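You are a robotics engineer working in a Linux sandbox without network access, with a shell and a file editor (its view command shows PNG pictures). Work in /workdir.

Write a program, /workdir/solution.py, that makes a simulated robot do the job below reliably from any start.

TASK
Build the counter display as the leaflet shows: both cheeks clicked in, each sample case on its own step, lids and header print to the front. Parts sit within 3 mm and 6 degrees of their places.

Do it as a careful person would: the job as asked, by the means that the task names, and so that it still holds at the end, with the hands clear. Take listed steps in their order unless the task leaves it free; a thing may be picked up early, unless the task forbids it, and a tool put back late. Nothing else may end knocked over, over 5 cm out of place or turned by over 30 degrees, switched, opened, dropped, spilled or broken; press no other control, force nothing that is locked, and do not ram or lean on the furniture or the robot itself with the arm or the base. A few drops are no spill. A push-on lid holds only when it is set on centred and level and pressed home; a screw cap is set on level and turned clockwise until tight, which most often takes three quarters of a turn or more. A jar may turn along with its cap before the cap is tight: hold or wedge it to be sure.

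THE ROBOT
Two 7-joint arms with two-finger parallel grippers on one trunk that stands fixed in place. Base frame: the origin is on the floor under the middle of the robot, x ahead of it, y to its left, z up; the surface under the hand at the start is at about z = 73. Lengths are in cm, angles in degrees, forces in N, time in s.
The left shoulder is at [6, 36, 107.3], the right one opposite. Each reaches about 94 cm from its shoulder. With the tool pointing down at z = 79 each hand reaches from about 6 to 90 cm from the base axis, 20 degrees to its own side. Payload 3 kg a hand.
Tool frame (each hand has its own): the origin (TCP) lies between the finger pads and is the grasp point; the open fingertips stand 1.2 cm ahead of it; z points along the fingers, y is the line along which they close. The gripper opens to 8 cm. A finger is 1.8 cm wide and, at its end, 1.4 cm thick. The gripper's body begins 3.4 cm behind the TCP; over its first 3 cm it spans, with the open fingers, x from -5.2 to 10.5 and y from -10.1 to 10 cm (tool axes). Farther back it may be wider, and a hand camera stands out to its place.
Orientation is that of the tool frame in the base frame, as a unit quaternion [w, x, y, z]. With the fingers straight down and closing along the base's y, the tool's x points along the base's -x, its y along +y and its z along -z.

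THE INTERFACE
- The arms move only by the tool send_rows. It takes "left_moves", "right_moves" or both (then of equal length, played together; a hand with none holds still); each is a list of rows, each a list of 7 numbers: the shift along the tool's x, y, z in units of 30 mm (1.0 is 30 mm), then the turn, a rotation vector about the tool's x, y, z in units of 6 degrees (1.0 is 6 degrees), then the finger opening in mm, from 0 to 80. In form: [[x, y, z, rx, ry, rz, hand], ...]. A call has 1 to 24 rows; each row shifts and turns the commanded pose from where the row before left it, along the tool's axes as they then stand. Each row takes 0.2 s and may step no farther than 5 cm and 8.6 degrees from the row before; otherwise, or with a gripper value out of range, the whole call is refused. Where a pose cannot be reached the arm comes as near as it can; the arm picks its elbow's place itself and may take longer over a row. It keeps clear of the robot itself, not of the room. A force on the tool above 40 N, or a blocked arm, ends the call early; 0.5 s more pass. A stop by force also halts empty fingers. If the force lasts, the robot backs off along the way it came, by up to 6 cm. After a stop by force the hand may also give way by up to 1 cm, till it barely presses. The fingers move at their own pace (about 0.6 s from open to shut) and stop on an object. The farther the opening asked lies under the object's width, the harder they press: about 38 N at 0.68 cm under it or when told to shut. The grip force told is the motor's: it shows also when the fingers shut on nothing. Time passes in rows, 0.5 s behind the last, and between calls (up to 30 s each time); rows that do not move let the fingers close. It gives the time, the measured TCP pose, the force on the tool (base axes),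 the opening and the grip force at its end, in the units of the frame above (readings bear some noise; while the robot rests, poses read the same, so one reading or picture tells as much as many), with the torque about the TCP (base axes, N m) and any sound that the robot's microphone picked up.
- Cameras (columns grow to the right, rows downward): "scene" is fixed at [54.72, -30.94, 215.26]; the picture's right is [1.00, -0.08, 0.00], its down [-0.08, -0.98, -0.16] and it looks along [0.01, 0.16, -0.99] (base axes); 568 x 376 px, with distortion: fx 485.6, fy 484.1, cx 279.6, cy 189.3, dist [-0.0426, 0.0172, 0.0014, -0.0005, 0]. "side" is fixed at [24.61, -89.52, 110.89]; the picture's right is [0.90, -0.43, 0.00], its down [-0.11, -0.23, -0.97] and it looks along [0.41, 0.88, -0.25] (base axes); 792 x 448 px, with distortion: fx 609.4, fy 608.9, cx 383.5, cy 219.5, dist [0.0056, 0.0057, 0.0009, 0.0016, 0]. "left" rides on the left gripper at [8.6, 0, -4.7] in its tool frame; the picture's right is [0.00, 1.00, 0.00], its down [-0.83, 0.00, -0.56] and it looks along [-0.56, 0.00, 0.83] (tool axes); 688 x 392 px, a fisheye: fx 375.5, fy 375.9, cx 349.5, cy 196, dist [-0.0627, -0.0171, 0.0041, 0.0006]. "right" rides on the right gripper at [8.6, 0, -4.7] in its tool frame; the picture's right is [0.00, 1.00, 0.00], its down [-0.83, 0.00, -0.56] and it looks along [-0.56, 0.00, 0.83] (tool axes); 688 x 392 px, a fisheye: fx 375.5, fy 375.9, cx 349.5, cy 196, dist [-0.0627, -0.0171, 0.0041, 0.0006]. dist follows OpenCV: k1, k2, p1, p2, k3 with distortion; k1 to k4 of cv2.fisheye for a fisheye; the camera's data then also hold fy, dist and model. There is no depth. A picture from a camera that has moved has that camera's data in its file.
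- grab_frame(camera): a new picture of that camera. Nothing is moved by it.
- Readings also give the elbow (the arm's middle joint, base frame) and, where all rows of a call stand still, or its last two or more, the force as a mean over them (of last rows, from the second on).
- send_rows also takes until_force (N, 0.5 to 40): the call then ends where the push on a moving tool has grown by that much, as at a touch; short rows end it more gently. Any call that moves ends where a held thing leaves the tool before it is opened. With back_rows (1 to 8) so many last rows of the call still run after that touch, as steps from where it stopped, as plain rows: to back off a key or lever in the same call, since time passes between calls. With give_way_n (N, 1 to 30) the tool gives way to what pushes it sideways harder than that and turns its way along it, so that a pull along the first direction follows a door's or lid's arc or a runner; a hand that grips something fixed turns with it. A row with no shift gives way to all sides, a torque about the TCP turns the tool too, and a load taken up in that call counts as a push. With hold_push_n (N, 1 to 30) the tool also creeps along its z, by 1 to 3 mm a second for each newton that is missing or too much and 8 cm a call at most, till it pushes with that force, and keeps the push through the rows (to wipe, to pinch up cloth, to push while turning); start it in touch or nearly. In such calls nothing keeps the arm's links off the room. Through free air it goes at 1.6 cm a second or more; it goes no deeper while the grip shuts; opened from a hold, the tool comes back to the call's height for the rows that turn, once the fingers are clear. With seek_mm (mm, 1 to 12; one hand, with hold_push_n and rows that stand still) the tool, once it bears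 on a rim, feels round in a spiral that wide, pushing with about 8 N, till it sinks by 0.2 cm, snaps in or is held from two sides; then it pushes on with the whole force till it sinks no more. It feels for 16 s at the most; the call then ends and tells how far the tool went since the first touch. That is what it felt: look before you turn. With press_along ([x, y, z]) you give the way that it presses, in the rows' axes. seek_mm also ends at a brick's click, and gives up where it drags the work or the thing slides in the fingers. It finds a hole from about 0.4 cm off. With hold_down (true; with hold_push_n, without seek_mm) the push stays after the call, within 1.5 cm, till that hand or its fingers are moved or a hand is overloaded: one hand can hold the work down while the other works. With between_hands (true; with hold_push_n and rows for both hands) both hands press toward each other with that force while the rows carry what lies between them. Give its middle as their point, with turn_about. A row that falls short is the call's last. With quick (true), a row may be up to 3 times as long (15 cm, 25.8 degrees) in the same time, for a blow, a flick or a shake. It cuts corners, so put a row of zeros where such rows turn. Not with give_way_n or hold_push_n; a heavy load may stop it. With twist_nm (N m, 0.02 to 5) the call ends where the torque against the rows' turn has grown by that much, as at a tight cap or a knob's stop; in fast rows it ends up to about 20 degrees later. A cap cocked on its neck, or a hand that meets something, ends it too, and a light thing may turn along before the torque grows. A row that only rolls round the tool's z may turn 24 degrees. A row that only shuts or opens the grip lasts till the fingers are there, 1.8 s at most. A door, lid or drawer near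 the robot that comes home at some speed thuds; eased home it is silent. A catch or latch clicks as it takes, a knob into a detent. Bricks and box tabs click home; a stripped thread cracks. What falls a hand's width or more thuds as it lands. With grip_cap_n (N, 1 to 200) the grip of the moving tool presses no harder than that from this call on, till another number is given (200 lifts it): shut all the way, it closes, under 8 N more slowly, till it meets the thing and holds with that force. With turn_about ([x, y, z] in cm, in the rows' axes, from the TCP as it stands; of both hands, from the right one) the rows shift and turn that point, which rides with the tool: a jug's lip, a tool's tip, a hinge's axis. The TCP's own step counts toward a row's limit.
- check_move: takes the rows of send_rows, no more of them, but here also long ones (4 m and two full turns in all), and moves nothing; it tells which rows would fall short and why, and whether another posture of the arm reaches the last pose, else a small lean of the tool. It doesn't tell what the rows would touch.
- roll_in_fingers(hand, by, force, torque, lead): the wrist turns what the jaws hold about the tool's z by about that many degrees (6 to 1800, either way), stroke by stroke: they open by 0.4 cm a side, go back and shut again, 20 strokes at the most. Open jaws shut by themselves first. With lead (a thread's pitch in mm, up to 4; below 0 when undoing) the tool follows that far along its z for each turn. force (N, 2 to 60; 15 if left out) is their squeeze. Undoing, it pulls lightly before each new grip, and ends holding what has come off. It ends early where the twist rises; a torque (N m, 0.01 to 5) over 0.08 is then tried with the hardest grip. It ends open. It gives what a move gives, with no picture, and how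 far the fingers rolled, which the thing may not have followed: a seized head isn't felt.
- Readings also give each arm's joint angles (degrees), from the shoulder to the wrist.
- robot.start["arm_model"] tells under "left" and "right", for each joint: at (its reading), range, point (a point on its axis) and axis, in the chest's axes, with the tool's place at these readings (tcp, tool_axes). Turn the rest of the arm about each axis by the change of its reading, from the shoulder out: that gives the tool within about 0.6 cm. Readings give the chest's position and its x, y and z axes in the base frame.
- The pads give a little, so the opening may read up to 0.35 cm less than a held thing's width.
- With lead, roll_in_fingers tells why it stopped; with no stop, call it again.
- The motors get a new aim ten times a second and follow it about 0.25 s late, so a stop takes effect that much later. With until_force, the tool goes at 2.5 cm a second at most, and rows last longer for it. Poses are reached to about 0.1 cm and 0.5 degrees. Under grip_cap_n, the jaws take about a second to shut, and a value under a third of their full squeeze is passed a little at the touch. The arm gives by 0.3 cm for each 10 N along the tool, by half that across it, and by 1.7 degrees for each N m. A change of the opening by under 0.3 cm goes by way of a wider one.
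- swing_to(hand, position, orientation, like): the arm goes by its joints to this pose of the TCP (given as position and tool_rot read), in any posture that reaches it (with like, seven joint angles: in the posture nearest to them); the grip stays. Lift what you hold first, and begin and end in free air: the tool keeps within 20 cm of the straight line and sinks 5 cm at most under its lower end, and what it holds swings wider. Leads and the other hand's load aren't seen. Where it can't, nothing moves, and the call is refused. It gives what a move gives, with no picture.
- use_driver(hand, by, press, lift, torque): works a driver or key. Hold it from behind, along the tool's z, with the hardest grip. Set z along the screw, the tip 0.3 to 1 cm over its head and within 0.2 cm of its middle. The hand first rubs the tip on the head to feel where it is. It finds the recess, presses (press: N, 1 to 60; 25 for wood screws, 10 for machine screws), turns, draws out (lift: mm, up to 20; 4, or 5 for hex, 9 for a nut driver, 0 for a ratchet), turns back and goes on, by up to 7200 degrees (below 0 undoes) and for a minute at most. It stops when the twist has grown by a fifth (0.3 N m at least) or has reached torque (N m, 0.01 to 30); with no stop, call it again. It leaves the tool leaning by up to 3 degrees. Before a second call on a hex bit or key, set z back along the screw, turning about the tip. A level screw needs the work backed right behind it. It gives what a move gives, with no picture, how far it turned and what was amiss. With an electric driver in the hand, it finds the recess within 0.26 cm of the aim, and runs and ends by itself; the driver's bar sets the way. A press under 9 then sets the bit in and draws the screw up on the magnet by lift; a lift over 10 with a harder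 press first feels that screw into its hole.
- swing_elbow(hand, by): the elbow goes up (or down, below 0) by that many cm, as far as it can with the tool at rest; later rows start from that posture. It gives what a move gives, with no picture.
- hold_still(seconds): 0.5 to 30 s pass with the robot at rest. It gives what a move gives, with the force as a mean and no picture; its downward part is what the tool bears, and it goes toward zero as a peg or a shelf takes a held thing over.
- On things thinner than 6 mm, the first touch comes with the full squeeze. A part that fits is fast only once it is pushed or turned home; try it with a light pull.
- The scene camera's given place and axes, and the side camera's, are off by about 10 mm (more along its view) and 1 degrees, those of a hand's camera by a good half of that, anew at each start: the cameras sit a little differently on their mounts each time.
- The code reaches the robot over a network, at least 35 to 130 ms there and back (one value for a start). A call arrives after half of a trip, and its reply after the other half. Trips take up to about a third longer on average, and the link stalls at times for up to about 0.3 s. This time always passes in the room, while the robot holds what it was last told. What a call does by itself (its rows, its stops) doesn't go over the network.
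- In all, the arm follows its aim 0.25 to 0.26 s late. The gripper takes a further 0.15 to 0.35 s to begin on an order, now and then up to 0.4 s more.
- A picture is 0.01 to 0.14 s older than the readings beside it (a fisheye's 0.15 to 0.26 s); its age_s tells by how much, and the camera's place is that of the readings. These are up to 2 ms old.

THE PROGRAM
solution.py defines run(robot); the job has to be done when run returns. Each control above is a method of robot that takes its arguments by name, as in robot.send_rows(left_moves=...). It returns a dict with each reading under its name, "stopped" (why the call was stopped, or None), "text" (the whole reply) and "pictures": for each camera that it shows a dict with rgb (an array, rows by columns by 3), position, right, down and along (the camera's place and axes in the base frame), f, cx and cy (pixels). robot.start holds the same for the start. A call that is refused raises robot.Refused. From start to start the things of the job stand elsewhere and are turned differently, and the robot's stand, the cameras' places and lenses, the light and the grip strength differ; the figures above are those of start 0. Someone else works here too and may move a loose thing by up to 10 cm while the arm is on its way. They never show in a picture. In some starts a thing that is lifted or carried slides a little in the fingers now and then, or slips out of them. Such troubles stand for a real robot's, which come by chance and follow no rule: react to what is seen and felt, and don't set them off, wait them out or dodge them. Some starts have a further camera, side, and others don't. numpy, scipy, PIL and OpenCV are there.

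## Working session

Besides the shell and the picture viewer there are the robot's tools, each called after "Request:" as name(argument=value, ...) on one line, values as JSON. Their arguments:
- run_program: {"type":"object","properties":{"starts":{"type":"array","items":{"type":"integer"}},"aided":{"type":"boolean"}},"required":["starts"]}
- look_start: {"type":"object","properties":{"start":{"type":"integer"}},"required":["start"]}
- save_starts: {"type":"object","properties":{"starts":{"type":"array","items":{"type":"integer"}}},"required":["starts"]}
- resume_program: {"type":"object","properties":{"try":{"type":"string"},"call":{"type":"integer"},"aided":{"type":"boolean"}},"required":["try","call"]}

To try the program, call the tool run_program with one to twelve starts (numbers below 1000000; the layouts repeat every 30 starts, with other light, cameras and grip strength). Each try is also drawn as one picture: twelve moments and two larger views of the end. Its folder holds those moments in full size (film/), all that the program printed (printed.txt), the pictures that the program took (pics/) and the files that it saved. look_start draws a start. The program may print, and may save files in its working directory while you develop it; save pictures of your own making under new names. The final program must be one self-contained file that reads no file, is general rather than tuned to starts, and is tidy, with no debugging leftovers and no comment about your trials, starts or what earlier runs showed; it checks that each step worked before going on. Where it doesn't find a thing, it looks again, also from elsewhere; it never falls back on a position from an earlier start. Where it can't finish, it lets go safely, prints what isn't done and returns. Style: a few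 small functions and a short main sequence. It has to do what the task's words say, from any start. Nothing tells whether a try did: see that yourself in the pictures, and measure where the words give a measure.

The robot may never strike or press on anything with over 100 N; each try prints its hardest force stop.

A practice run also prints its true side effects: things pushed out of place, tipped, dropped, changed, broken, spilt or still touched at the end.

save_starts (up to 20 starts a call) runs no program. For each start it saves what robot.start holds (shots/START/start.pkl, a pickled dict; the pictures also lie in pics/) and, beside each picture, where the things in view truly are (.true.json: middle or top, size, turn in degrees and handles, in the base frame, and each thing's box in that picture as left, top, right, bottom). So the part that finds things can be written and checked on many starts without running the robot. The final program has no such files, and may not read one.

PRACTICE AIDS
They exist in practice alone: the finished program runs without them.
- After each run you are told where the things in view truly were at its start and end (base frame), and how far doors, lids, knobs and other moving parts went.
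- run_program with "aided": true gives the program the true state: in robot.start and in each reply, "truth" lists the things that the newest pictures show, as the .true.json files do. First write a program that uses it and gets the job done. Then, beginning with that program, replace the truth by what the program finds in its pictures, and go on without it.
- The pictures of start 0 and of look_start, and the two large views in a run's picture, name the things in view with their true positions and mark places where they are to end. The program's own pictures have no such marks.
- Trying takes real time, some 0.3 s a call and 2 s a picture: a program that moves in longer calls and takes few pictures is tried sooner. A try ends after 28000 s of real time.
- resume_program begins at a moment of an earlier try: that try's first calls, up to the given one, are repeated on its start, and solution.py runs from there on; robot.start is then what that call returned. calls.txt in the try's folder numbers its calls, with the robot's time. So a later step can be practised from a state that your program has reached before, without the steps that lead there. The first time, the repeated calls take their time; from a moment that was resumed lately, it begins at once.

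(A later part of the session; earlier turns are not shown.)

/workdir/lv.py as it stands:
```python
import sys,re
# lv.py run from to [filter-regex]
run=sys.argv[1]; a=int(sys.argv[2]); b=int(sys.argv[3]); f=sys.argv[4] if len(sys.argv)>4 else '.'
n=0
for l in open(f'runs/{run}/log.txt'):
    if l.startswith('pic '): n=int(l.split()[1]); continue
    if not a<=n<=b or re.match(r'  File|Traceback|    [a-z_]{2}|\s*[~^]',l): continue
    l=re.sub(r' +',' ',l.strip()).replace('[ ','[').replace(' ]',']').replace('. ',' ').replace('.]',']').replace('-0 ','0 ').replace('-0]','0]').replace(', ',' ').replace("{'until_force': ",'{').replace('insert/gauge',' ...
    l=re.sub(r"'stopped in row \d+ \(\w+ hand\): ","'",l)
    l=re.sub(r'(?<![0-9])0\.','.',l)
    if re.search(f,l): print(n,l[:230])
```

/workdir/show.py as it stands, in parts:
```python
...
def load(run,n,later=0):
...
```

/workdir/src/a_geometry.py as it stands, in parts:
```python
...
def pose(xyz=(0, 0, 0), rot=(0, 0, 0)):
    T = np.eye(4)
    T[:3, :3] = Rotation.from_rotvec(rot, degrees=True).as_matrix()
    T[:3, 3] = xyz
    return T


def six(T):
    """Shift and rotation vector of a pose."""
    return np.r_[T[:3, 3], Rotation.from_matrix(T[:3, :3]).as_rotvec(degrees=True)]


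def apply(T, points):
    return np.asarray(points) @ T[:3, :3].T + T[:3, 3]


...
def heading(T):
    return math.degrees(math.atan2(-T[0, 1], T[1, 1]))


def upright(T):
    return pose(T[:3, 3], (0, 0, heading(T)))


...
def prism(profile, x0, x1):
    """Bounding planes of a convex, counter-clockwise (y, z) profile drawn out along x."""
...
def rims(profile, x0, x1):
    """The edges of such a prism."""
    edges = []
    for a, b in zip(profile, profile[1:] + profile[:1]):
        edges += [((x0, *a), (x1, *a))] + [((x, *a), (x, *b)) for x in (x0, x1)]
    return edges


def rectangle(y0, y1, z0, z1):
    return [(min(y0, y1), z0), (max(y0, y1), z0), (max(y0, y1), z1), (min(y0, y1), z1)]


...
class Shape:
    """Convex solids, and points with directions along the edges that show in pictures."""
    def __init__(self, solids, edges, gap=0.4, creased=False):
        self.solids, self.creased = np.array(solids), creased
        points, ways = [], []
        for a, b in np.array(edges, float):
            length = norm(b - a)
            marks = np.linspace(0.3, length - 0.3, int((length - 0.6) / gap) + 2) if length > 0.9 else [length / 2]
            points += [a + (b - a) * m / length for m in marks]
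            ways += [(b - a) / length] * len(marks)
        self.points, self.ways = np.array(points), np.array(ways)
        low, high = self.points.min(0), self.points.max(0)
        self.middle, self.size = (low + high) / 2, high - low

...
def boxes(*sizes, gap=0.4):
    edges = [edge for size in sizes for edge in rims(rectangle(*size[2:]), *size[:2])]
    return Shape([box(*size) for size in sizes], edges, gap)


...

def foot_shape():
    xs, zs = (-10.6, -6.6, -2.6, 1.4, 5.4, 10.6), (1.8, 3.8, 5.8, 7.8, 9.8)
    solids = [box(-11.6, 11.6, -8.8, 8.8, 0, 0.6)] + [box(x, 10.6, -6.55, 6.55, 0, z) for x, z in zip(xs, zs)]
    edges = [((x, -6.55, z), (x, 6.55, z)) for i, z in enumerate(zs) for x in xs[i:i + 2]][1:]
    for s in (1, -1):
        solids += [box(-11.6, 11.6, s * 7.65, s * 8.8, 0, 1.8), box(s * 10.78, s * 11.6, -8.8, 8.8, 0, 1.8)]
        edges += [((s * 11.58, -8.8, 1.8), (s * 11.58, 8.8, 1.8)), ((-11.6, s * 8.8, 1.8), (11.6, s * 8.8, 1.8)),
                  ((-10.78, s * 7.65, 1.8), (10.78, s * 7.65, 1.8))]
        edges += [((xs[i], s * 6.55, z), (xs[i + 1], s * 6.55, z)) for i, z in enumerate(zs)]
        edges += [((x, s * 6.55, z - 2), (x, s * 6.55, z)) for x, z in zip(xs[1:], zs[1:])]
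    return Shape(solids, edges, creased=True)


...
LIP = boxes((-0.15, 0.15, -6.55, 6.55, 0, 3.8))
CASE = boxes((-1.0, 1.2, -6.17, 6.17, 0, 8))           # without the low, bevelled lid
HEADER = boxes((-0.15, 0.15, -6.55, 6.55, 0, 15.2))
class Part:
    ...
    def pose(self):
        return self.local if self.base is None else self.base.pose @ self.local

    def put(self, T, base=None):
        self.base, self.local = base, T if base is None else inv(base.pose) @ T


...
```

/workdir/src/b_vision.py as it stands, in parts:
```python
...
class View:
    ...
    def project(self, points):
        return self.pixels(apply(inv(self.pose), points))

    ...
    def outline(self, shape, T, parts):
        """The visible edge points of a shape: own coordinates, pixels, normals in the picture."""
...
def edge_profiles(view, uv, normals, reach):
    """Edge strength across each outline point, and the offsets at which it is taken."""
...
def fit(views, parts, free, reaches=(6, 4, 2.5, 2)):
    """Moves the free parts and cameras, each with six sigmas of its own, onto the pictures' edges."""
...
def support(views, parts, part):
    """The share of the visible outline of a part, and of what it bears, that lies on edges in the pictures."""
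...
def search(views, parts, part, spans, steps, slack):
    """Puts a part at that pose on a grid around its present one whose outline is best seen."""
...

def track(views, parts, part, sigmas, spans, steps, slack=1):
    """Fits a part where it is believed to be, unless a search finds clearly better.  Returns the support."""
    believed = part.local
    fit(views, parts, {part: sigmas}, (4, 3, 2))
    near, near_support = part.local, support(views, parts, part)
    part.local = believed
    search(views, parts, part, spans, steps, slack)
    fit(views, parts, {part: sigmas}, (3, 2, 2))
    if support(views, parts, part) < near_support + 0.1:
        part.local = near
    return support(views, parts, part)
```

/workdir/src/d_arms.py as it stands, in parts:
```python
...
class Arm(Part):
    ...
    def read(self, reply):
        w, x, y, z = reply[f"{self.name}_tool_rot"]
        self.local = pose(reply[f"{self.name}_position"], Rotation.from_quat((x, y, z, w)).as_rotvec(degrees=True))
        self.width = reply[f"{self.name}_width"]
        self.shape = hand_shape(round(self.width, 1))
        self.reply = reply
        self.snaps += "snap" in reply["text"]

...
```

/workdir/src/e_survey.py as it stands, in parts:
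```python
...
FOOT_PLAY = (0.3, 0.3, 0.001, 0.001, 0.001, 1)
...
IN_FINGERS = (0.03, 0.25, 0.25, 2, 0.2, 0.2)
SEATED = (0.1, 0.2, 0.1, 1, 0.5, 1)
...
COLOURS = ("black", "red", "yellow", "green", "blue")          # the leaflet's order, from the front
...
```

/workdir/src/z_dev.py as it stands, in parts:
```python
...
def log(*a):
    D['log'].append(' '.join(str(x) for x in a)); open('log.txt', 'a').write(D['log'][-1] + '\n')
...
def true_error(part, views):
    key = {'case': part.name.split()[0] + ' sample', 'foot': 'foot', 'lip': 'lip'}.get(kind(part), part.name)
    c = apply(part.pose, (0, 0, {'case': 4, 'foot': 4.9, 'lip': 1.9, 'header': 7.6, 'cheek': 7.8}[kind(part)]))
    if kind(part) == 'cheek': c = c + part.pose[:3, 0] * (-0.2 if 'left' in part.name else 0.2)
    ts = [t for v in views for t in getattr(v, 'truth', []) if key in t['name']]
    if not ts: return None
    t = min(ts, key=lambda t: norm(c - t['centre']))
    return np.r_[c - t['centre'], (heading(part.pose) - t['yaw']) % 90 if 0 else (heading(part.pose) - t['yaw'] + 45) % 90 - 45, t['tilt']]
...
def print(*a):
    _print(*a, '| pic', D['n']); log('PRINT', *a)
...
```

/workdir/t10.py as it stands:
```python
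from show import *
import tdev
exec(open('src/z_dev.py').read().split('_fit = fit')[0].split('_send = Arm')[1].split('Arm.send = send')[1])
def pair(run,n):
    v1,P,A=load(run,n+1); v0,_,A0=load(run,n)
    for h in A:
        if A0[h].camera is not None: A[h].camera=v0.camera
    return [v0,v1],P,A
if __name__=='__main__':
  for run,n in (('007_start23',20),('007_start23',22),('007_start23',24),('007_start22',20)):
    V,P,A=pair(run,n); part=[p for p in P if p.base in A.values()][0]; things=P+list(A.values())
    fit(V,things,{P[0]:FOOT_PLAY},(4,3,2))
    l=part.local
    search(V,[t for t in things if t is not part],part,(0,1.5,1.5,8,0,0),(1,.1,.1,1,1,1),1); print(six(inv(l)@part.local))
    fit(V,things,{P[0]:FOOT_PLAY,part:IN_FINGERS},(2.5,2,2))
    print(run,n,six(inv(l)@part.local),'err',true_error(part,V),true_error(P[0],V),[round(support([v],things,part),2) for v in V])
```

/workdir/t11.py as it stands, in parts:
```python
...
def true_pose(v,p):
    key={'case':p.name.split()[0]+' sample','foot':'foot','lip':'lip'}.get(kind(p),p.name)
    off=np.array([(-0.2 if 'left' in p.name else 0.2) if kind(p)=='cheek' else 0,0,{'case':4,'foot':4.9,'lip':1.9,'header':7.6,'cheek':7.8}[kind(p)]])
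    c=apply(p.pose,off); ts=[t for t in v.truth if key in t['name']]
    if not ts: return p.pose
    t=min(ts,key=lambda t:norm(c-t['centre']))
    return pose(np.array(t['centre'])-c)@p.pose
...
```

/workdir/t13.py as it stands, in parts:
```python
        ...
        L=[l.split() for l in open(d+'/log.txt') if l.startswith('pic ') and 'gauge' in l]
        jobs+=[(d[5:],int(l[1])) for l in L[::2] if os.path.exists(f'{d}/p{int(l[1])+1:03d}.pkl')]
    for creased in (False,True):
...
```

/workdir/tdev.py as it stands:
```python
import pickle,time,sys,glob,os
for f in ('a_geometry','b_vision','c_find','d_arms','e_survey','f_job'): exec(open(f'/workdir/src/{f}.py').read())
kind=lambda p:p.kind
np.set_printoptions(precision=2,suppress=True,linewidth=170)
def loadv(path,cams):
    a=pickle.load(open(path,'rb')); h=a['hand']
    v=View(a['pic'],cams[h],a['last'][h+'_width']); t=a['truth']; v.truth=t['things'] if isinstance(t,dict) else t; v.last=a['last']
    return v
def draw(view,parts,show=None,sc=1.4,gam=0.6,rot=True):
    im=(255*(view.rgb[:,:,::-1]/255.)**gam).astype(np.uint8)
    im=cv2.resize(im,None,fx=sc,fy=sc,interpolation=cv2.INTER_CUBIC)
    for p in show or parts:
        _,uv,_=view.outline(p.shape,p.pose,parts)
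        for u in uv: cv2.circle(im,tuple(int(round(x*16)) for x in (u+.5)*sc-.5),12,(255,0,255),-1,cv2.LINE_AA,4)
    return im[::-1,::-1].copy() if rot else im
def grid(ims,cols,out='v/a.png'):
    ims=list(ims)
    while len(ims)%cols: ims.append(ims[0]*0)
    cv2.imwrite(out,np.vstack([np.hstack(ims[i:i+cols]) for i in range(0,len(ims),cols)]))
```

```bash
cd /workdir && cat > t14.py <<'E'
# case placements: predicted resting place (from in-hand pose at the last gauge and the TCP at release) against the truth
from t10 import *
from multiprocessing import Pool
import re
def cases(pat):
    out=[]
    for d in sorted(glob.glob(pat)):
        L=open(d+'/log.txt').read().split('\n'); g=None
        for i,l in enumerate(L):
            m=re.match(r'pic (\d+) \w+ insert/gauge',l)
            if m: g=int(m[1])-1
            m=re.match(r'TRACK check_place (\w+) case',l)
            if m:
                rel=[x for x in L[:i] if re.match(r'    [lr]  4  \[',x)][-1]
                n=max(int(x.split()[1]) for x in L[:i] if x.startswith('pic '))
                out.append((d[5:],g,n-1,m[1],np.array(re.search(r'\[(.*?)\]',rel)[1].split(),float)))
    return out
def one(a):
    run,n,c,col,tcp=a
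    V,P,A=pair(run,n); part=[p for p in P if p.base in A.values()][0]; things=P+list(A.values()); arm=part.base
    C,PC,AC=pair(run,c); t=[t for v in C for t in v.truth if col+' sample' in t['name']][0]
    lips=np.array([t['centre'] for v in C for t in v.truth if 'lip' in t['name']])
    fit(V,things,{P[0]:FOOT_PLAY},(4,3,2))
    track(V[:1],things,part,IN_FINGERS,(0,2,3,12,0,0),(1,.1,.1,1.5,1,1))
    def bottom(): # offset of the bottom's middle from the TCP, once the part is held upright
        T=upright(part.pose)@inv(part.local); return (part.pose[:3,3]-T[:3,3])
    b0=bottom(); l=part.local; T0=upright(part.pose)@inv(part.local)
    fit(V[1:],things,{part:(0.08,.001,.001,.001,1.5,.3)},(14,9,5,3)); d=six(inv(l)@part.local)
    res=np.array(t['centre'][:2])-(tcp+b0)[:2]
    return run[4:],n,col,res,d[[0,4,5]],support(V[1:],things,part),true_error(part,V)[4]
if __name__=='__main__':
    R=Pool(2).map(one,cases('runs/009*'))
    for r in R: print(*[np.round(x,2) if not isinstance(x,str) else x for x in r])
    a=np.array([r[3][0] for r in R]); b=np.array([r[4][0] for r in R]); print(a.mean(),a.std(),(a-b).mean(),(a-b).std(),np.corrcoef(a,b)[0,1], np.mean([r[3][1] for r in R]),np.std([r[3][1] for r in R]))
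E
OMP_NUM_THREADS=1 python t14.py
```

```text
start0 60 black [-0.06 -0.19] [-0.03  0.18  0.03] 0.68 0.0
start0 66 red [-0.1  -0.07] [-0.04  0.14 -0.06] 0.67 1.0
start0 72 yellow [-0.01 -0.16] [-0.01 -0.13 -0.02] 0.46 0.0
start0 78 green [-0.03 -0.18] [-0.   -0.11  0.01] 0.57 1.0
start0 84 blue [-0.08 -0.18] [-0.08  0.3  -0.09] 0.65 1.0
start14 60 black [0.03 0.02] [-0.04  0.14 -0.1 ] 0.57 0.0
start17 58 black [-0.03 -0.06] [-0.    0.03  0.02] 0.74 0.0
start17 64 red [ 0.01 -0.09] [-0.07  0.27 -0.17] 0.6 0.0
start17 72 yellow [0.04 0.07] [ 0.04 -0.89  0.01] 0.76 1.0
start17 78 green [-0.06  0.06] [-0.11  0.43 -0.15] 0.69 1.0
start17 84 blue [0.1  0.02] [ 0.03 -0.76 -0.01] 0.73 1.0
start23 64 black [ 0.07 -0.07] [-0.06 -0.45  0.01] 0.44 1.0
start23 70 red [-0.01 -0.11] [-0.14  0.15 -0.2 ] 0.63 1.0
start23 78 yellow [0.02 0.13] [ 0.01 -1.12  0.05] 0.44 1.0
start23 83 yellow [-0.21 -0.01] [ 0.02 -0.62 -0.07] 0.68 1.0
start23 89 green [-0.01 -0.13] [-0.06 -0.16 -0.2 ] 0.62 0.0
start23 97 blue [-0.11 -0.11] [-0.19  0.99 -0.37] 0.48 2.0
start28 58 black [ 0.03 -0.12] [-0.01 -0.04 -0.01] 0.57 0.0
start28 77 red [-0.   -0.08] [ 0.02 -0.77  0.05] 0.62 0.0
start28 83 yellow [-0.02 -0.11] [-0.03 -0.45 -0.03] 0.56 0.0
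start28 89 green [0.05 0.06] [ 0.02 -0.7   0.03] 0.48 0.0
start28 95 blue [ 0.1  -0.02] [-0.09 -0.18  0.15] 0.48 1.0
start9 64 black [-0.12 -0.06] [-0.04  0.22 -0.14] 0.67 0.0
start9 70 red [-0.02 -0.  ] [-0.03 -0.07  0.07] 0.74 0.0
start9 76 yellow [ 0.02 -0.03] [ 0.   -0.37  0.12] 0.66 0.0
start9 82 green [-0.06 -0.01] [-0.03 -0.36 -0.01] 0.74 0.0
start9 88 blue [-0.09  0.05] [-0.05  0.34 -0.02] 0.75 0.0
-0.020780227385545632 0.06889324543940688 0.014609845937582869 0.07811056791990222 0.19012853883095243 -0.051535458147328315 0.0818981753299855
```

```bash
cd /workdir && python lv.py 009_start14 73 75 '^r (put|[0-9])' | cut -c1-250; python lv.py 009_start14 65 65 '^r (pick|[0-9])|TRACK' | cut -c1-250; python lv.py 009_start28 62 72 'TRACK (gauge|pick) red|touch|put_back' | cut -c1-170;  python lv.py 009_start14 67 67 'search red|fit gauge red' | cut -c1-170; python t11.py 3 2.2 009_start14:66p:red 009_start14:66:red 009_start28:64p:red
```

```text
65 TRACK pick red case moved [-.04 .03 0 0 .01 -.03] err [.02 -.08 0 -.02 0] sup .57
65 r pick 1 [62.67 -37.9 84.68] e [-.05 -.02 .03 -.24 .09 -.25] F [-.6 .2 -1.3] [.0 .01 -.02] w 3.47 t 526.7
65 r pick 7 {4} [62.73 -37.84 81.63] e [.01 .04 -.02 .08 -.08 .07] F [.1 .6 .7] [-.01 -.01 .03] w 3.47 t 528.7
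65 r pick 4 [62.71 -37.86 81.67] e [-.02 -.01 .03 .11 .05 .03] F [-.2 -.7 -1.3] [-.03 -.02 .02] w 2.44 t 530.4
63 TRACK pick red case moved [-.04 .03 0 0 .04 -.22] err [0 .02 0 -.2 0] sup .55
65 TRACK gauge red case moved [.01 .17 .38 2.08 .01 .04] err [-.05 .06 .36 -.56 0] sup .69
65 r insert 25 {4} [68.88 5.82 85.69] e [.1 .01 1.14 -.01 .03 -.37] F [.9 .3 -.2] [-.01 .0 -.03] w 2.46 t 543.4 ['touch']
67 TRACK gauge red case moved [.01 .01 .07 -.02 .01 .04] err [-.04 .11 .45 -.44 2] sup .72
67 r insert 25 {4} [68.89 5.82 85.71] e [.07 0 1.25 .14 .11 0] F [.4 1.3 -.7] [.03 -.02 .03] w 2.45 t 563.0 ['touch']
69 TRACK gauge red case moved [0 -.03 -.04 .1 .01 .02] err [.02 .05 .41 .26 2] sup .73
69 r insert 25 {4} [68.73 5.87 85.74] e [-.04 0 1.2 .15 -.12 -.04] F [.7 .3 1.2] [.12 .02 -.01] w 2.45 t 582.5 ['touch']
71 TRACK gauge red case moved [0 0 -.01 .07 .01 .02] err [-.01 .02 .35 .28 2] sup .81
71 r insert 25 {4} [68.8 5.85 85.71] e [0 -.01 1.17 -.05 -.04 .05] F [.9 -.1 .2] [.04 .01 .03] w 2.45 t 601.8 ['touch']
71 l recover/put_back 10 [44.98 42.04 110.03] e [-.02 .04 .03 -.11 .11 0] F [.0 -1.1 .2] [-.01 .03 .0] w 7.97 t 604.6
71 r recover/put_back 4 [68.75 5.78 99.2] e [-.05 -.07 -.01 0 0 0] F [-.9 .1 -.1] [.03 .02 .0] w 2.45 t 606.2
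71 r recover/put_back 8 [82.5 -22.53 99.1] e [-.2 .09 -.11 .04 .15 -.36] F [-.1 .3 -.6] [-.02 .01 -.02] w 2.45 t 608.4
71 r recover/put_back 4 [82.71 -22.65 86.43] e [.01 -.03 .11 .11 -.08 .13] F [-.9 .7 .4] [.0 .0 -.01] w 2.45 t 609.7
71 r recover/put_back 1 [82.69 -22.66 84.92] e [-.01 -.04 0 .11 -.08 .13] F [.1 -.8 -.1] [.03 -.01 .01] w 2.45 t 610.5
71 r recover/put_back 1 [82.74 -22.59 84.61] e [.04 .03 -.01 .03 0 .13] F [.3 .1 -.7] [.0 .02 -.01] w 2.45 t 611.3
71 r recover/put_back 1 [82.74 -22.62 84.34] e [.04 0 .02 .03 0 .13] F [.7 -.6 .1] [.0 -.03 .02] w 2.45 t 612.1
71 r recover/put_back 14 {4} [82.76 -22.63 81.92] e [.04 -.01 1.59 .18 0 .05] F [-.5 -.2 .8] [.1 .01 -.04] w 2.45 t 614.8 ['touch']
71 r recover/put_back 4 [82.77 -22.62 81.92] e [.01 .01 0 -.31 .48 -.57] F [.5 .3 .5] [.03 -.01 .0] w 3.53 t 616.3
71 r recover/put_back 2 [82.73 -22.64 85.75] e [-.04 -.02 -.17 -.13 .19 -.23] F [.3 -.1 .0] [-.01 .01 .04] w 3.53 t 617.3
67 fit gauge red case [66] moved [0 .11 .06 .09 0 -.01] err [.05 .05 .47 .08 0] sup [.69]
67 search red case moved [0 0 -.4 -1.5 0 0]
67 fit gauge red case [66] moved [0 .05 0 .67 -.02 .01] err [.05 .05 0 .09 0] sup [.74]
```

View /workdir/v/a.png

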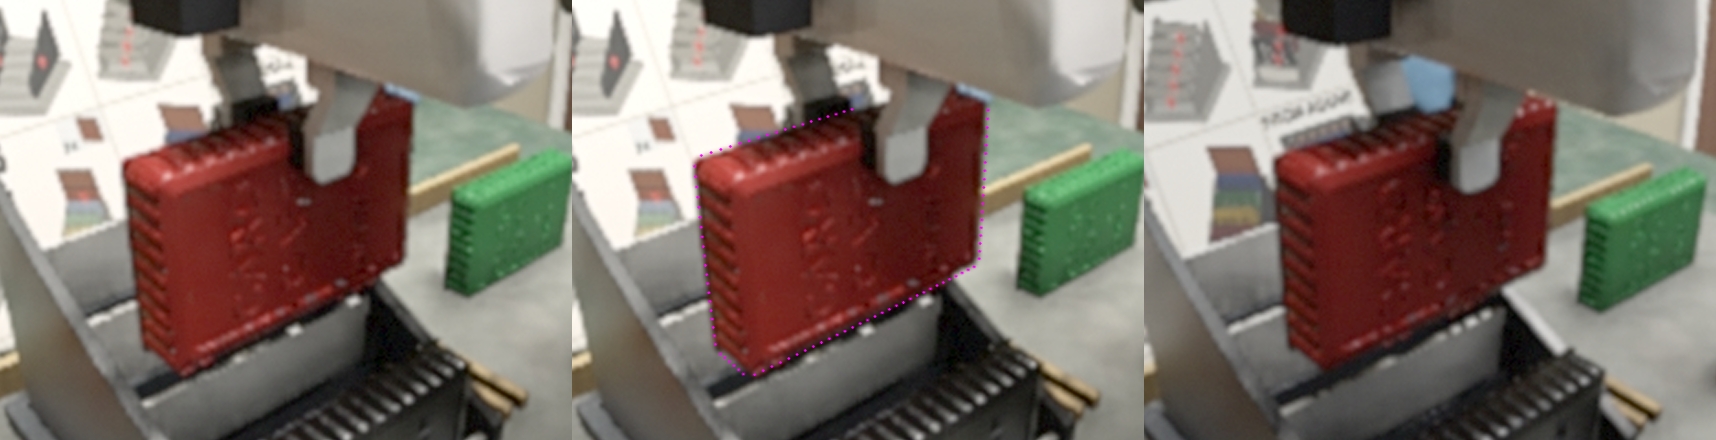

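```bash
cd /workdir && tail -30 runs/009_start14/log.txt | grep -v '^  File\|^    [a-z_~^ ]*[(~^]' | grep put_back | tail -4 | cut -c1-330; cat > t15.py <<'E'
# gauge benchmark with simulated slides
from t10 import *
from multiprocessing import Pool
if len(sys.argv)>1 and sys.argv[1]!='-': exec(open(sys.argv[1]).read())
def one(a):
    run,n=a
    V,P,A=pair(run,n); part=[p for p in P if p.base in A.values()]; things=P+list(A.values())
    if not part or true_error(part[0],V) is None: return []
    part=part[0]; e=true_error(part,V)
    if abs(e[:3]).max()>.25: part.put(pose(-e[:3])@part.pose,part.base)
    fit(V,things,{P[0]:FOOT_PLAY},(4,3,2)); l=part.local; out=[]; rg=np.random.default_rng(n)
    for k in range(3):
        g=apply(inv(l),(0,0,0))
        d=[(0,0,0),(rg.normal()*.1,rg.uniform(.3,.7),rg.normal()),(rg.normal()*.4,rg.uniform(.7,2.4),rg.normal()*3)][k]
        part.local=l@pose(g+(0,d[0],d[1]),(d[2],0,0))@pose(-g)
        s=hold(V[:1],things,part); out.append((part.kind,k,run[1:],n,true_error(part,V)[:3],s,six(inv(l)@part.local)[3]))
    return out
if 'hold' not in dir():
  def hold(V,things,part): return track(V,things,part,IN_FINGERS,(0,2,3,12,0,0),(1,.1,.1,1.5,1,1))
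if __name__=='__main__':
    jobs=[]
    for d in sorted(glob.glob(sys.argv[2] if len(sys.argv)>2 else 'runs/009*')):
        L=[l.split() for l in open(d+'/log.txt') if l.startswith('pic ') and 'gauge' in l]
        jobs+=[(d[5:],int(l[1])) for l in L[::2] if os.path.exists(f'{d}/p{int(l[1])+1:03d}.pkl')]
    R=[r for x in Pool(2).map(one,jobs) for r in x]
    for k in ('cheek','lip','case','header'):
        for j in range(3):
            Q=[r for r in R if r[:2]==(k,j)]; E=np.array([r[4] for r in Q])
            if Q: print(k,j,len(Q),'med',np.median(E,0),'p80',np.percentile(abs(E),80,axis=0),'roll80 %.1f'%np.percentile([abs(r[6]) for r in Q],80),'bad',(abs(E).max(1)>.25).sum(),'sup',np.percentile([r[5] for r in Q],[0,50]),[(r[2].replace('_start',':'),r[3]) for r in Q if abs(r[4]).max()>.25][:4])
E
time OMP_NUM_THREADS=1 python t15.py
```

```text
cheek 0 20 med [0.04 0.02 0.05] p80 [0.15 0.05 0.1 ] roll80 0.3 bad 0 sup [0.69 0.82] []
cheek 1 20 med [0.01 0.02 0.1 ] p80 [0.19 0.04 0.15] roll80 0.5 bad 1 sup [0.64 0.79] [('09:23', 30)]
cheek 2 20 med [-0.    0.02  0.03] p80 [0.12 0.05 0.1 ] roll80 0.5 bad 1 sup [0.68 0.8 ] [('09:23', 32)]
lip 0 30 med [0.02 0.05 0.01] p80 [0.04 0.11 0.05] roll80 0.4 bad 0 sup [0.69 0.78] []
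lip 1 30 med [0.02 0.1  0.02] p80 [0.04 0.17 0.07] roll80 0.5 bad 2 sup [0.68 0.79] [('09:14', 39), ('09:17', 42)]
lip 2 30 med [0.02 0.12 0.02] p80 [0.04 0.21 0.06] roll80 0.4 bad 4 sup [0.73 0.8 ] [('09:0', 34), ('09:0', 44), ('09:14', 39), ('09:17', 42)]
case 0 38 med [-0.    0.02 -0.03] p80 [0.06 0.06 0.1 ] roll80 0.7 bad 2 sup [0.63 0.75] [('09:28', 64), ('09:28', 70)]
case 1 38 med [-0.    0.02  0.41] p80 [0.06 0.08 0.5 ] roll80 0.9 bad 32 sup [0.59 0.72] [('09:0', 60), ('09:0', 66), ('09:0', 72), ('09:0', 78)]
case 2 38 med [-0.    0.02  0.08] p80 [0.06 0.07 0.44] roll80 1.3 bad 14 sup [0.49 0.74] [('09:0', 60), ('09:0', 66), ('09:0', 72), ('09:17', 58)]
header 0 5 med [0.   0.11 0.02] p80 [0.01 0.14 0.05] roll80 0.3 bad 0 sup [0.88 0.89] []
header 1 5 med [0.   0.11 0.02] p80 [0.01 0.15 0.06] roll80 0.3 bad 0 sup [0.88 0.9 ] []
header 2 5 med [0.   0.11 0.03] p80 [0.01 0.14 0.09] roll80 0.3 bad 0 sup [0.88 0.89] []
real	2m5.917s
user	4m0.451s
sys	0m4.432s
```

```bash
cd /workdir && cat > t16.py <<'E'
from t11 import *
import collections
acc=collections.defaultdict(list)
for d in sorted(glob.glob('runs/009*')):
    L=[l.split() for l in open(d+'/log.txt') if l.startswith('pic ') and 'gauge' in l]
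    for l in L[::2]:
        v,P,A=load(d[5:],int(l[1])); p=[q for q in P if q.base in A.values()][0]
        if p.kind!='case': continue
        p.put(true_pose(v,p)); things=P+[a for a in A.values() if a.camera is None]
        pts,uv,nr=v.outline(p.shape,p.pose,things)
        c=v.project(apply(p.pose,p.shape.middle)); nr=nr*np.sign(((uv-c)*nr).sum(1))[:,None]
        st,of=edge_profiles(v,uv,nr,7)
        for q,s in zip(pts,st):
            k=('F' if q[0]<-.99 else 'B' if q[0]>1.19 else '-')+('L' if q[1]>6.16 else 'R' if q[1]<-6.16 else '-')+('T' if q[2]>7.99 else 'U' if q[2]<.01 else '-')
            acc[k].append(s)
print('    ',of[::2])
for k,s in acc.items():
    if len(s)>60: print(k,len(s),np.median(s,0)[::2].round(0).astype(int), 'peak',of[np.median(s,0).argmax()])
E
python t16.py; grep -n 'slipped' -B12 runs/009_start14/log.txt | grep -v '  File\|    [a-z_~^ ]*[(~^]' | grep put_back | tail -3 | cut -c1-330; grep put_back runs/009_start14/log.txt | tail -12| cut -c1-330
```

```text
     [-7.5 -6.5 -5.5 -4.5 -3.5 -2.5 -1.5 -0.5  0.5  1.5  2.5  3.5  4.5  5.5  6.5  7.5]
F-U 1178 [ 8  5  9 12  8  8  8 10  8  4  3  5  7  9  7  5] peak -4.5
-LU 216 [ 5  3  4  7 12 13 11  4  3  2  2  2  2  2  2  2] peak -2.5
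BL- 720 [ 2  2  2  2  3  5 12 28 31 19  5  2  2  1  1  1] peak 0.5
B-T 704 [ 2  2  2  3  4  9 15 16 10  6  6  8  7  5  3  3] peak -1.0
FR- 669 [ 1  2  2  2  6 13 20 23 15  5  2  2  2  1  2  2] peak -1.0
    r recover/put_back 4  [48.79 -9.6  99.24] e [-0.12  0.   -0.13 -0.    0.49 -0.  ] F [-0.3, 0.3, -0.7] [-0.01, 0.04, -0.03] w 2.44 t 613.1 
    r recover/put_back 8  [ 62.85 -37.79  99.41] e [0.13 0.15 0.04 0.2  0.07 0.04] F [0.3, 1.1, 0.0] [-0.03, 0.0, 0.0] w 2.44 t 616.0 
    r recover/put_back 4  [ 62.86 -37.78  86.62] e [ 0.14  0.16 -0.02  0.04 -0.09  0.04] F [-0.5, 0.7, -0.6] [0.01, 0.02, -0.02] w 2.44 t 617.5 
    r recover/put_back 1  [ 62.66 -38.    85.26] e [-0.06 -0.06  0.02  0.04 -0.09  0.04] F [-0.3, -0.1, -0.1] [-0.02, -0.02, 0.04] w 0.52 t 618.5 
    put_back(bench, arm)
  File "solution.py", line 898, in put_back
```

```bash
cd /workdir && python - <<'E'
s=open('src/a_geometry.py').read()
s=s.replace('''CASE = boxes((-1.0, 1.2, -6.17, 6.17, 0, 8))           # without the low, bevelled lid''','''CASE = case_shape()''')
s=s.replace('''def foot_shape():''','''def case_shape():
    """A case without its low, bevelled lid, whose frame would be taken for the bottom edge."""
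    profile = rectangle(-6.17, 6.17, 0, 7.93)
    return Shape([prism(profile, -0.95, 1.2)], [(a, b) for a, b in rims(profile, -0.95, 1.2) if a[2] or b[2]])


def foot_shape():''')
s=s.replace('''        low, high = self.points.min(0), self.points.max(0)''','''        low, high = np.min(edges, (0, 1)), np.max(edges, (0, 1))''')
open('src/a_geometry.py','w').write(s)
E
sed -i "s/    if not part or true_error(part\[0\],V) is None: return \[\]/    if not part or true_error(part[0],V) is None or part[0].kind not in os.environ.get('K','cheek lip case header'): return []/" t15.py; K=case OMP_NUM_THREADS=1 python t15.py - 'runs/00[89]*'
```

```text
case 0 43 med [-0.    0.03 -0.02] p80 [0.05 0.07 0.05] roll80 0.2 bad 0 sup [0.64 0.8 ] []
case 1 43 med [-0.    0.03  0.27] p80 [0.05 0.07 0.46] roll80 0.7 bad 22 sup [0.65 0.79] [('09:0', 60), ('09:0', 66), ('09:0', 72), ('09:0', 78)]
case 2 43 med [-0.    0.02 -0.01] p80 [0.05 0.07 0.06] roll80 0.6 bad 2 sup [0.69 0.8 ] [('09:28', 58), ('09:28', 77)]
```

```bash
cd /workdir && cat > h1.py <<'E'
def sharpness(views, parts, part):
    s=[np.zeros(10)]
    for view in views:
        _, uv, normals = view.outline(part.shape, part.pose, parts)
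        if len(uv): s.append(np.sqrt(edge_profiles(view, uv, normals, 0.5)[0].max(1).clip(0,25))/5)
    return np.concatenate(s).mean()
def hold(views,parts,part):
    sigmas=IN_FINGERS
    believed = part.local
    fit(views, parts, {part: sigmas}, (4, 3, 2))
    near, near_support = part.local, sharpness(views, parts, part)
    part.local = believed
    search(views, parts, part, (0,2,3,12,0,0),(1,.1,.1,1.5,1,1), 1)
    fit(views, parts, {part: sigmas}, (3, 2, 2))
    if sharpness(views, parts, part) < near_support + 0.015:
        part.local = near
    return support(views, parts, part)
E
K="case cheek" OMP_NUM_THREADS=1 python t15.py h1.py
```

```text
cheek 0 20 med [0.01 0.02 0.04] p80 [0.08 0.05 0.08] roll80 0.3 bad 0 sup [0.63 0.84] []
cheek 1 20 med [-0.01  0.02  0.06] p80 [0.19 0.04 0.14] roll80 0.5 bad 1 sup [0.64 0.79] [('09:23', 30)]
cheek 2 20 med [-0.    0.02  0.03] p80 [0.12 0.05 0.1 ] roll80 0.5 bad 1 sup [0.68 0.8 ] [('09:23', 32)]
case 0 38 med [-0.    0.02 -0.02] p80 [0.05 0.06 0.05] roll80 0.3 bad 1 sup [0.64 0.8 ] [('09:28', 58)]
case 1 38 med [-0.    0.01 -0.01] p80 [0.05 0.06 0.34] roll80 0.6 bad 9 sup [0.65 0.8 ] [('09:0', 60), ('09:0', 66), ('09:14', 60), ('09:28', 58)]
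case 2 38 med [-0.    0.02 -0.03] p80 [0.05 0.05 0.06] roll80 0.6 bad 1 sup [0.72 0.8 ] [('09:28', 77)]
```

```bash
cd /workdir && python - <<'E'
s=open('src/b_vision.py').read()
i=s.index('def track(')
s=s[:i]+'''def sharpness(views, parts, part):
    """How strong the edges right under a part's outline are, from 0 to 1."""
    strengths = [np.zeros(10)]
    for view in views:
        _, uv, normals = view.outline(part.shape, part.pose, parts)
        if len(uv):
            strengths.append(edge_profiles(view, uv, normals, 0.5)[0].max(1))
    return np.sqrt(np.concatenate(strengths).clip(0, 25) / 25).mean()


def track(views, parts, part, sigmas, spans, steps, slack=1):
    """Fits a part where it is believed to be, unless a search finds a better pose.  Returns the support."""
    believed = part.local
    fit(views, parts, {part: sigmas}, (4, 3, 2))
    near, to_beat = part.local, sharpness(views, parts, part) + 0.015
    part.local = believed
    search(views, parts, part, spans, steps, slack)
    fit(views, parts, {part: sigmas}, (3, 2, 2))
    if sharpness(views, parts, part) < to_beat:
        part.local = near
    return support(views, parts, part)
'''
open('src/b_vision.py','w').write(s)
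E
cat > t17.py <<'E'
# case placements: gauge variants and check variants, errors relative to the display
from t14 import *
def one(a):
    run,n,c,col,tcp=a; out=[]
    C,PC,AC=pair(run,c); t=[t for v in C for t in v.truth if col+' sample' in t['name']][0]
    k=COLOURS.index(col); tr={(t['name'],tuple(t['centre'])) for v in C for t in v.truth}
    lips=np.array([c for nm,c in tr if 'lip' in nm]); lips=lips[lips[:,2].argsort()]
    centre=np.r_[np.mean(lips[:,0]-4*np.rint((lips[:,2]-77.9)/2))+10, np.mean(list(lips[:,1])+[np.mean([c[1] for nm,c in tr if 'cheek' in nm])]*3)]
    place=pose((4*k-8,0,1.8+2*k)); true=np.array(t['centre'][:2])-centre-place[:2,3]
    for var in range(3):
        V,P,A=pair(run,n); part=[p for p in P if p.base in A.values()][0]; things=P+list(A.values())
        fit(V,things,{P[0]:FOOT_PLAY},(4,3,2))
        if var: track(V[:1],things,part,IN_FINGERS,(0,2,3,12,0,0),(1,.1,.1,1.5,1,1))
        if var==2:
            fit(V[1:],things,{part:(0.08,.001,.001,.001,1.5,.3)},(14,9,5,3)); fit(V[:1],things,{part:(.001,.25,.25,2,.001,.001)},(2,2))
        T=inv(part.local); T=pose(rot=(0,0,heading(part.pose)))@pose(rot=(six(part.local@pose()) *0)[3:])@T
        b=-T[:3,3]
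        out.append(true-apply(inv(P[0].pose@place),tcp+b)[:2])
    for var in range(2):
        C,P,A=pair(run,c); part=[p for p in P if p.name==col+' case'][0]; things=P+list(A.values()); part.local=place
        fit(C,things,{P[0]:FOOT_PLAY},(4,3,2))
        if var==0: s=track(C[:1],things,part,SEATED,(0,.5,2,4,0,0),(1,.1,.1,1,1,1))
        else: s=track(C,things,part,(.3,.3,.02,.1,.1,1),(.6,.6,0,0,0,2),(.05,.1,1,1,1,1))
        out.append(true-six(inv(place)@part.local)[:2])
    return run[4:],n,col,true,np.array(out),s
if __name__=='__main__':
    R=Pool(2).map(one,cases(sys.argv[1]))
    E=np.array([r[4] for r in R])
    for i,nm in enumerate(('prior','observer','own+obs','check1','check2')): print(nm,E[:,i].mean(0),E[:,i].std(0),abs(E[:,i]).max(0))
    print('true',np.mean([r[3] for r in R],0),np.std([r[3] for r in R],0),'sup',min(r[5] for r in R))
    for r in R:
        if len(sys.argv)>2 or abs(r[4][-1]).max()>.12: print(*r[:4],*r[4].round(2))
E
OMP_NUM_THREADS=1 python t17.py 'runs/009*'
```

```text
prior [-0.03 -0.03] [0.08 0.09] [0.23 0.21]
observer [-0.04 -0.04] [0.08 0.06] [0.22 0.14]
own+obs [ 0.02 -0.07] [0.09 0.06] [0.2  0.17]
check1 [-0.02 -0.02] [0.11 0.07] [0.29 0.2 ]
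check2 [ 0.09 -0.05] [0.1  0.12] [0.26 0.32]
true [-0.03 -0.03] [0.12 0.12] sup 0.5437829072081198
start0 84 blue [ 0.   -0.25] [-0.08 -0.09] [-0.09 -0.14] [-0.08 -0.17] [ 0.03 -0.1 ] [ 0.25 -0.32]
start17 72 yellow [ 0.1 -0. ] [ 0.03 -0.01] [0.03 0.01] [ 0.12 -0.03] [ 0.09 -0.05] [ 0.21 -0.17]
start17 84 blue [ 0.2 -0. ] [0.1  0.01] [0.1  0.02] [ 0.17 -0.02] [ 0.17 -0.1 ] [0.16 0.04]
start23 83 yellow [-0.3   0.25] [-0.22 -0.1 ] [-0.22 -0.02] [-0.16  0.  ] [-0.29 -0.02] [0.15 0.15]
start28 58 black [ 0.1 -0.2] [ 0.05 -0.07] [ 0.05 -0.04] [ 0.1  -0.05] [ 0.12 -0.09] [ 0.16 -0.07]
start28 83 yellow [-0.1 -0.1] [-0.03  0.02] [-0.04 -0.04] [ 0.03 -0.09] [-0.05  0.05] [ 0.24 -0.28]
start28 95 blue [ 0.2 -0.1] [ 0.11 -0.08] [ 0.11 -0.04] [0.2  0.02] [ 0.14 -0.  ] [0.26 0.1 ]
start9 76 yellow [-0.02 -0.06] [0.01 0.04] [ 0.01 -0.07] [ 0.06 -0.1 ] [-0.01 -0.06] [ 0.21 -0.22]
start9 82 green [-0.12 -0.06] [-0.08 -0.14] [-0.08 -0.02] [-0.03 -0.06] [-0.1  0. ] [ 0.17 -0.27]
start9 88 blue [-0.12  0.04] [-0.13  0.02] [-0.13  0.02] [-0.08 -0.02] [-0.11  0.06] [ 0.15 -0.18]
```

```bash
cd /workdir && python lv.py 009_start23 21 33 'TRACK gauge.*cheek|\{|PRINT' | grep -v pick | cut -c1-170; python lv.py 009_start0 21 30 'TRACK gauge.*cheek|\{|PRINT' | grep -v pick | cut -c1-170; python lv.py 009_start0 33 38 '\{|PRINT' | grep -v pick | cut -c1-170
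```

```text
22 TRACK gauge left cheek moved [0 -.1 .1 -.3 -.03 .02] err [.11 .01 .17 -.09 0] sup .75
22 l insert/enter 5 {3} [72.33 -2.54 85.2] e [.02 -.05 -.01 -.08 -.07 .19] F [-1.1 .3 -2.8] [.02 .05 -.02] w .79 t 137.6
22 l insert/enter 14 {2} [72.03 -2.48 85.24] e [.67 0 .03 -.22 -.07 .28] F [.3 .8 -1.9] [-.02 .0 .01] w .79 t 139.7 ['touch']
22 l insert/enter 4 {5} [72.7 -2.51 84.59] e [0 -.02 -.05 .09 .05 -.25] F [-1.0 -.1 -1.3] [-.07 .1 .07] w .79 t 141.2
22 l insert 4 {6} [72.67 -2.54 84.29] e [-.03 -.04 .83 .04 .02 -.1] F [-1.0 .9 -.5] [-.03 .15 .03] w .79 t 142.6 ['touch']
22 l insert 10 {18} [72.74 -2.56 84.16] e [.07 -.02 1.27 0 -.47 0] F [-1.1 .6 .4] [-.09 -.04 .07] w .79 t 144.8 ['heard: snap' 'touch']
27 TRACK gauge right cheek moved [0 -.05 -.05 -.25 .02 .02] err [-.01 -.01 -.04 .35 0] sup .81
27 r insert/enter 5 {3} [72.39 -16.48 85.19] e [-.07 .02 -.01 .03 .33 -.01] F [-.3 1.0 -2.3] [.02 .07 -.02] w .77 t 187.2
27 r insert/enter 13 {2} [72.21 -16.45 85.2] e [.7 .05 0 .03 .33 -.01] F [.7 -.5 -1.6] [-.02 .1 -.03] w .77 t 188.8 ['touch']
27 r insert/enter 3 {5} [72.77 -16.45 84.93] e [-.04 .05 .3 .01 -1.29 .1] F [1.1 .4 .0] [-.01 -.09 .0] w .77 t 190.4 ['touch']
29 TRACK gauge right cheek moved [-.01 -.05 .04 .01 .04 -.02] err [.02 .02 .07 -.34 0] sup .85
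29 r insert/enter 5 {3} [72.43 -16.43 85.24] e [-.01 .02 .09 -.23 .12 -.14] F [-.6 -1.1 -1.7] [.02 .07 .0] w .77 t 213.6
29 r insert/enter 14 {2} [72.46 -16.4 85.23] e [.97 .05 .08 -.21 .12 -.26] F [-.3 -1.4 -1.6] [-.02 .05 -.05] w .77 t 214.8 ['touch']
29 r insert/enter 4 {5} [72.98 -16.43 84.87] e [-.12 .03 .28 -.03 -1.39 .01] F [.4 -.8 -1.3] [-.05 -.06 -.06] w .77 t 216.6 ['touch']
31 TRACK gauge right cheek moved [-.01 -.03 -.04 -.17 .05 -.01] err [.06 .04 .03 -.21 0] sup .84
31 r insert/enter 5 {3} [72.41 -16.35 85.29] e [-.02 .04 .09 .04 -.3 .11] F [.0 -.9 -1.0] [.05 .09 .02] w .77 t 238.2
31 r insert/enter 14 {2} [72.29 -16.37 85.22] e [.81 .01 .02 .18 -.3 .01] F [.7 -.8 -2.0] [-.1 .03 -.07] w .77 t 239.6 ['touch']
31 r insert/enter 4 {5} [72.96 -16.33 84.91] e [-.04 .06 .28 -.06 -1.08 -.02] F [-.4 .2 -1.2] [-.01 -.27 -.03] w .77 t 241.3 ['touch']
33 TRACK gauge right cheek moved [0 -.07 .06 -.26 .05 0] err [.08 .04 .05 -.35 0] sup .85
33 r insert/enter 5 {3} [72.44 -16.29 85.16] e [-.01 .03 .02 -.12 -.43 -.07] F [.6 -1.9 -1.6] [-.01 -.06 -.23] w .77 t 263.1
33 r insert/enter 14 {2} [72.05 -16.35 85.15] e [.55 -.03 .01 .2 -.09 .1] F [1.1 .5 -2.8] [.0 -.03 -.04] w .77 t 265.6 ['touch']
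33 r insert/enter 4 {5} [72.71 -16.3 84.58] e [-.01 .02 0 -.04 .15 .18] F [-.5 -1.2 -1.4] [.03 .03 .0] w .77 t 267.0
33 r insert 5 {6} [72.69 -16.28 84.12] e [-.02 .03 .74 0 -.05 -.04] F [-.5 -.3 -.5] [.0 .03 .0] w .77 t 268.6 ['touch']
33 r insert 10 {18} [72.73 -16.27 84.01] e [.04 .01 1.29 -.01 -.11 .11] F [.4 -.4 -.2] [-.01 -.05 -.05] w .77 t 271.1 ['heard: snap' 'touch']
22 TRACK gauge left cheek moved [0 .03 0 -.18 .02 .04] err [-.05 0 .05 -.49 0] sup .79
22 l insert/enter 5 {3} [67.53 -2.46 85.08] e [.02 -.07 -.04 .21 -.07 .05] F [.8 -.1 -1.7] [.02 .05 .0] w .78 t 128.8
22 l insert/enter 14 {2} [67 -2.45 85.13] e [.44 -.06 .01 .03 -.07 -.32] F [1.6 -1.2 -2.3] [-.06 -.04 .06] w .78 t 131.7 ['touch']
22 l insert/enter 4 {5} [67.6 -2.36 84.57] e [-.07 .03 .03 -.12 .4 -.11] F [.0 -1.4 -1.9] [-.12 .02 .07] w .78 t 133.1
22 l insert 5 {6} [67.64 -2.39 84.07] e [.01 -.02 .74 .18 .16 -.02] F [.3 -.6 -.9] [-.02 .04 -.03] w .78 t 134.4 ['touch']
22 l insert 10 {18} [67.59 -2.43 83.96] e [-.05 -.04 1.29 -.11 -.47 -.02] F [-.2 .0 .1] [.07 .0 .02] w .78 t 137.0 ['heard: snap' 'touch']
27 TRACK gauge right cheek moved [.01 -.07 -.11 .33 0 .03] err [.01 .04 -.08 -.05 0] sup .71
27 r insert/enter 5 {3} [67.3 -16.37 85.23] e [.03 0 -.02 -.04 .09 .19] F [-.6 -.1 -1.8] [.03 .01 -.06] w .81 t 175.3
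27 r insert/enter 14 {2} [66.8 -16.38 85.17] e [.48 -.01 -.08 -.04 -.02 .19] F [-.2 -.4 -2.0] [.06 -.03 -.07] w .81 t 177.9 ['touch']
27 r insert/enter 4 {5} [67.43 -16.31 84.74] e [-.03 .06 .05 0 -.24 -.03] F [-.4 -.5 -2.0] [.03 .05 .01] w .81 t 179.5 ['touch']
29 TRACK gauge right cheek moved [0 0 .03 -.05 0 .02] err [.05 .05 -.1 .06 1] sup .72
29 r insert/enter 5 {3} [67.32 -16.33 85.25] e [0 -.02 .03 -.11 .16 -.11] F [.4 .8 -2.7] [.0 .0 .02] w .81 t 200.5
29 r insert/enter 14 {2} [66.72 -16.32 85.21] e [.35 -.01 -.01 .13 -.43 -.18] F [-.4 .0 -1.6] [-.03 .04 -.01] w .81 t 203.6 ['touch']
29 r insert/enter 4 {5} [67.43 -16.38 84.66] e [-.02 -.07 0 .1 .39 .04] F [-.4 -.1 -1.6] [.01 .03 -.09] w .81 t 204.9
29 r insert 4 {6} [67.47 -16.35 84.1] e [.03 0 .64 -.09 .16 .11] F [.0 .6 1.0] [.0 .06 -.02] w .81 t 206.3 ['touch']
29 r insert 10 {18} [67.45 -16.34 83.98] e [-.02 .01 1.28 0 -.11 0] F [-.5 .2 1.1] [.07 .17 -.04] w .81 t 208.7 ['heard: snap' 'touch']
35 l insert/enter 5 {3} [57.77 -7.04 83.3] e [-.02 -.01 .09 .16 .08 .11] F [-.6 -.3 .1] [-.02 .01 .03] w .25 t 266.5
35 l insert/enter 14 {2} [57.8 -6.56 83.14] e [.01 -.48 -.07 .08 -.01 -.04] F [-.5 -.8 .2] [-.02 .01 .0] w .25 t 269.0 ['touch']
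35 l insert/enter 6 {5} [57.78 -6.75 82.87] e [-.01 -.01 .02 -.31 -.33 -.13] F [-.8 -.8 .8] [-.01 -.03 .01] w .25 t 270.8
35 l insert 16 {10} [57.83 -6.77 79.01] e [.05 -.02 .69 -.12 -.13 -.05] F [-.3 .3 .4] [.07 .02 .0] w .25 t 274.8 ['touch']
```

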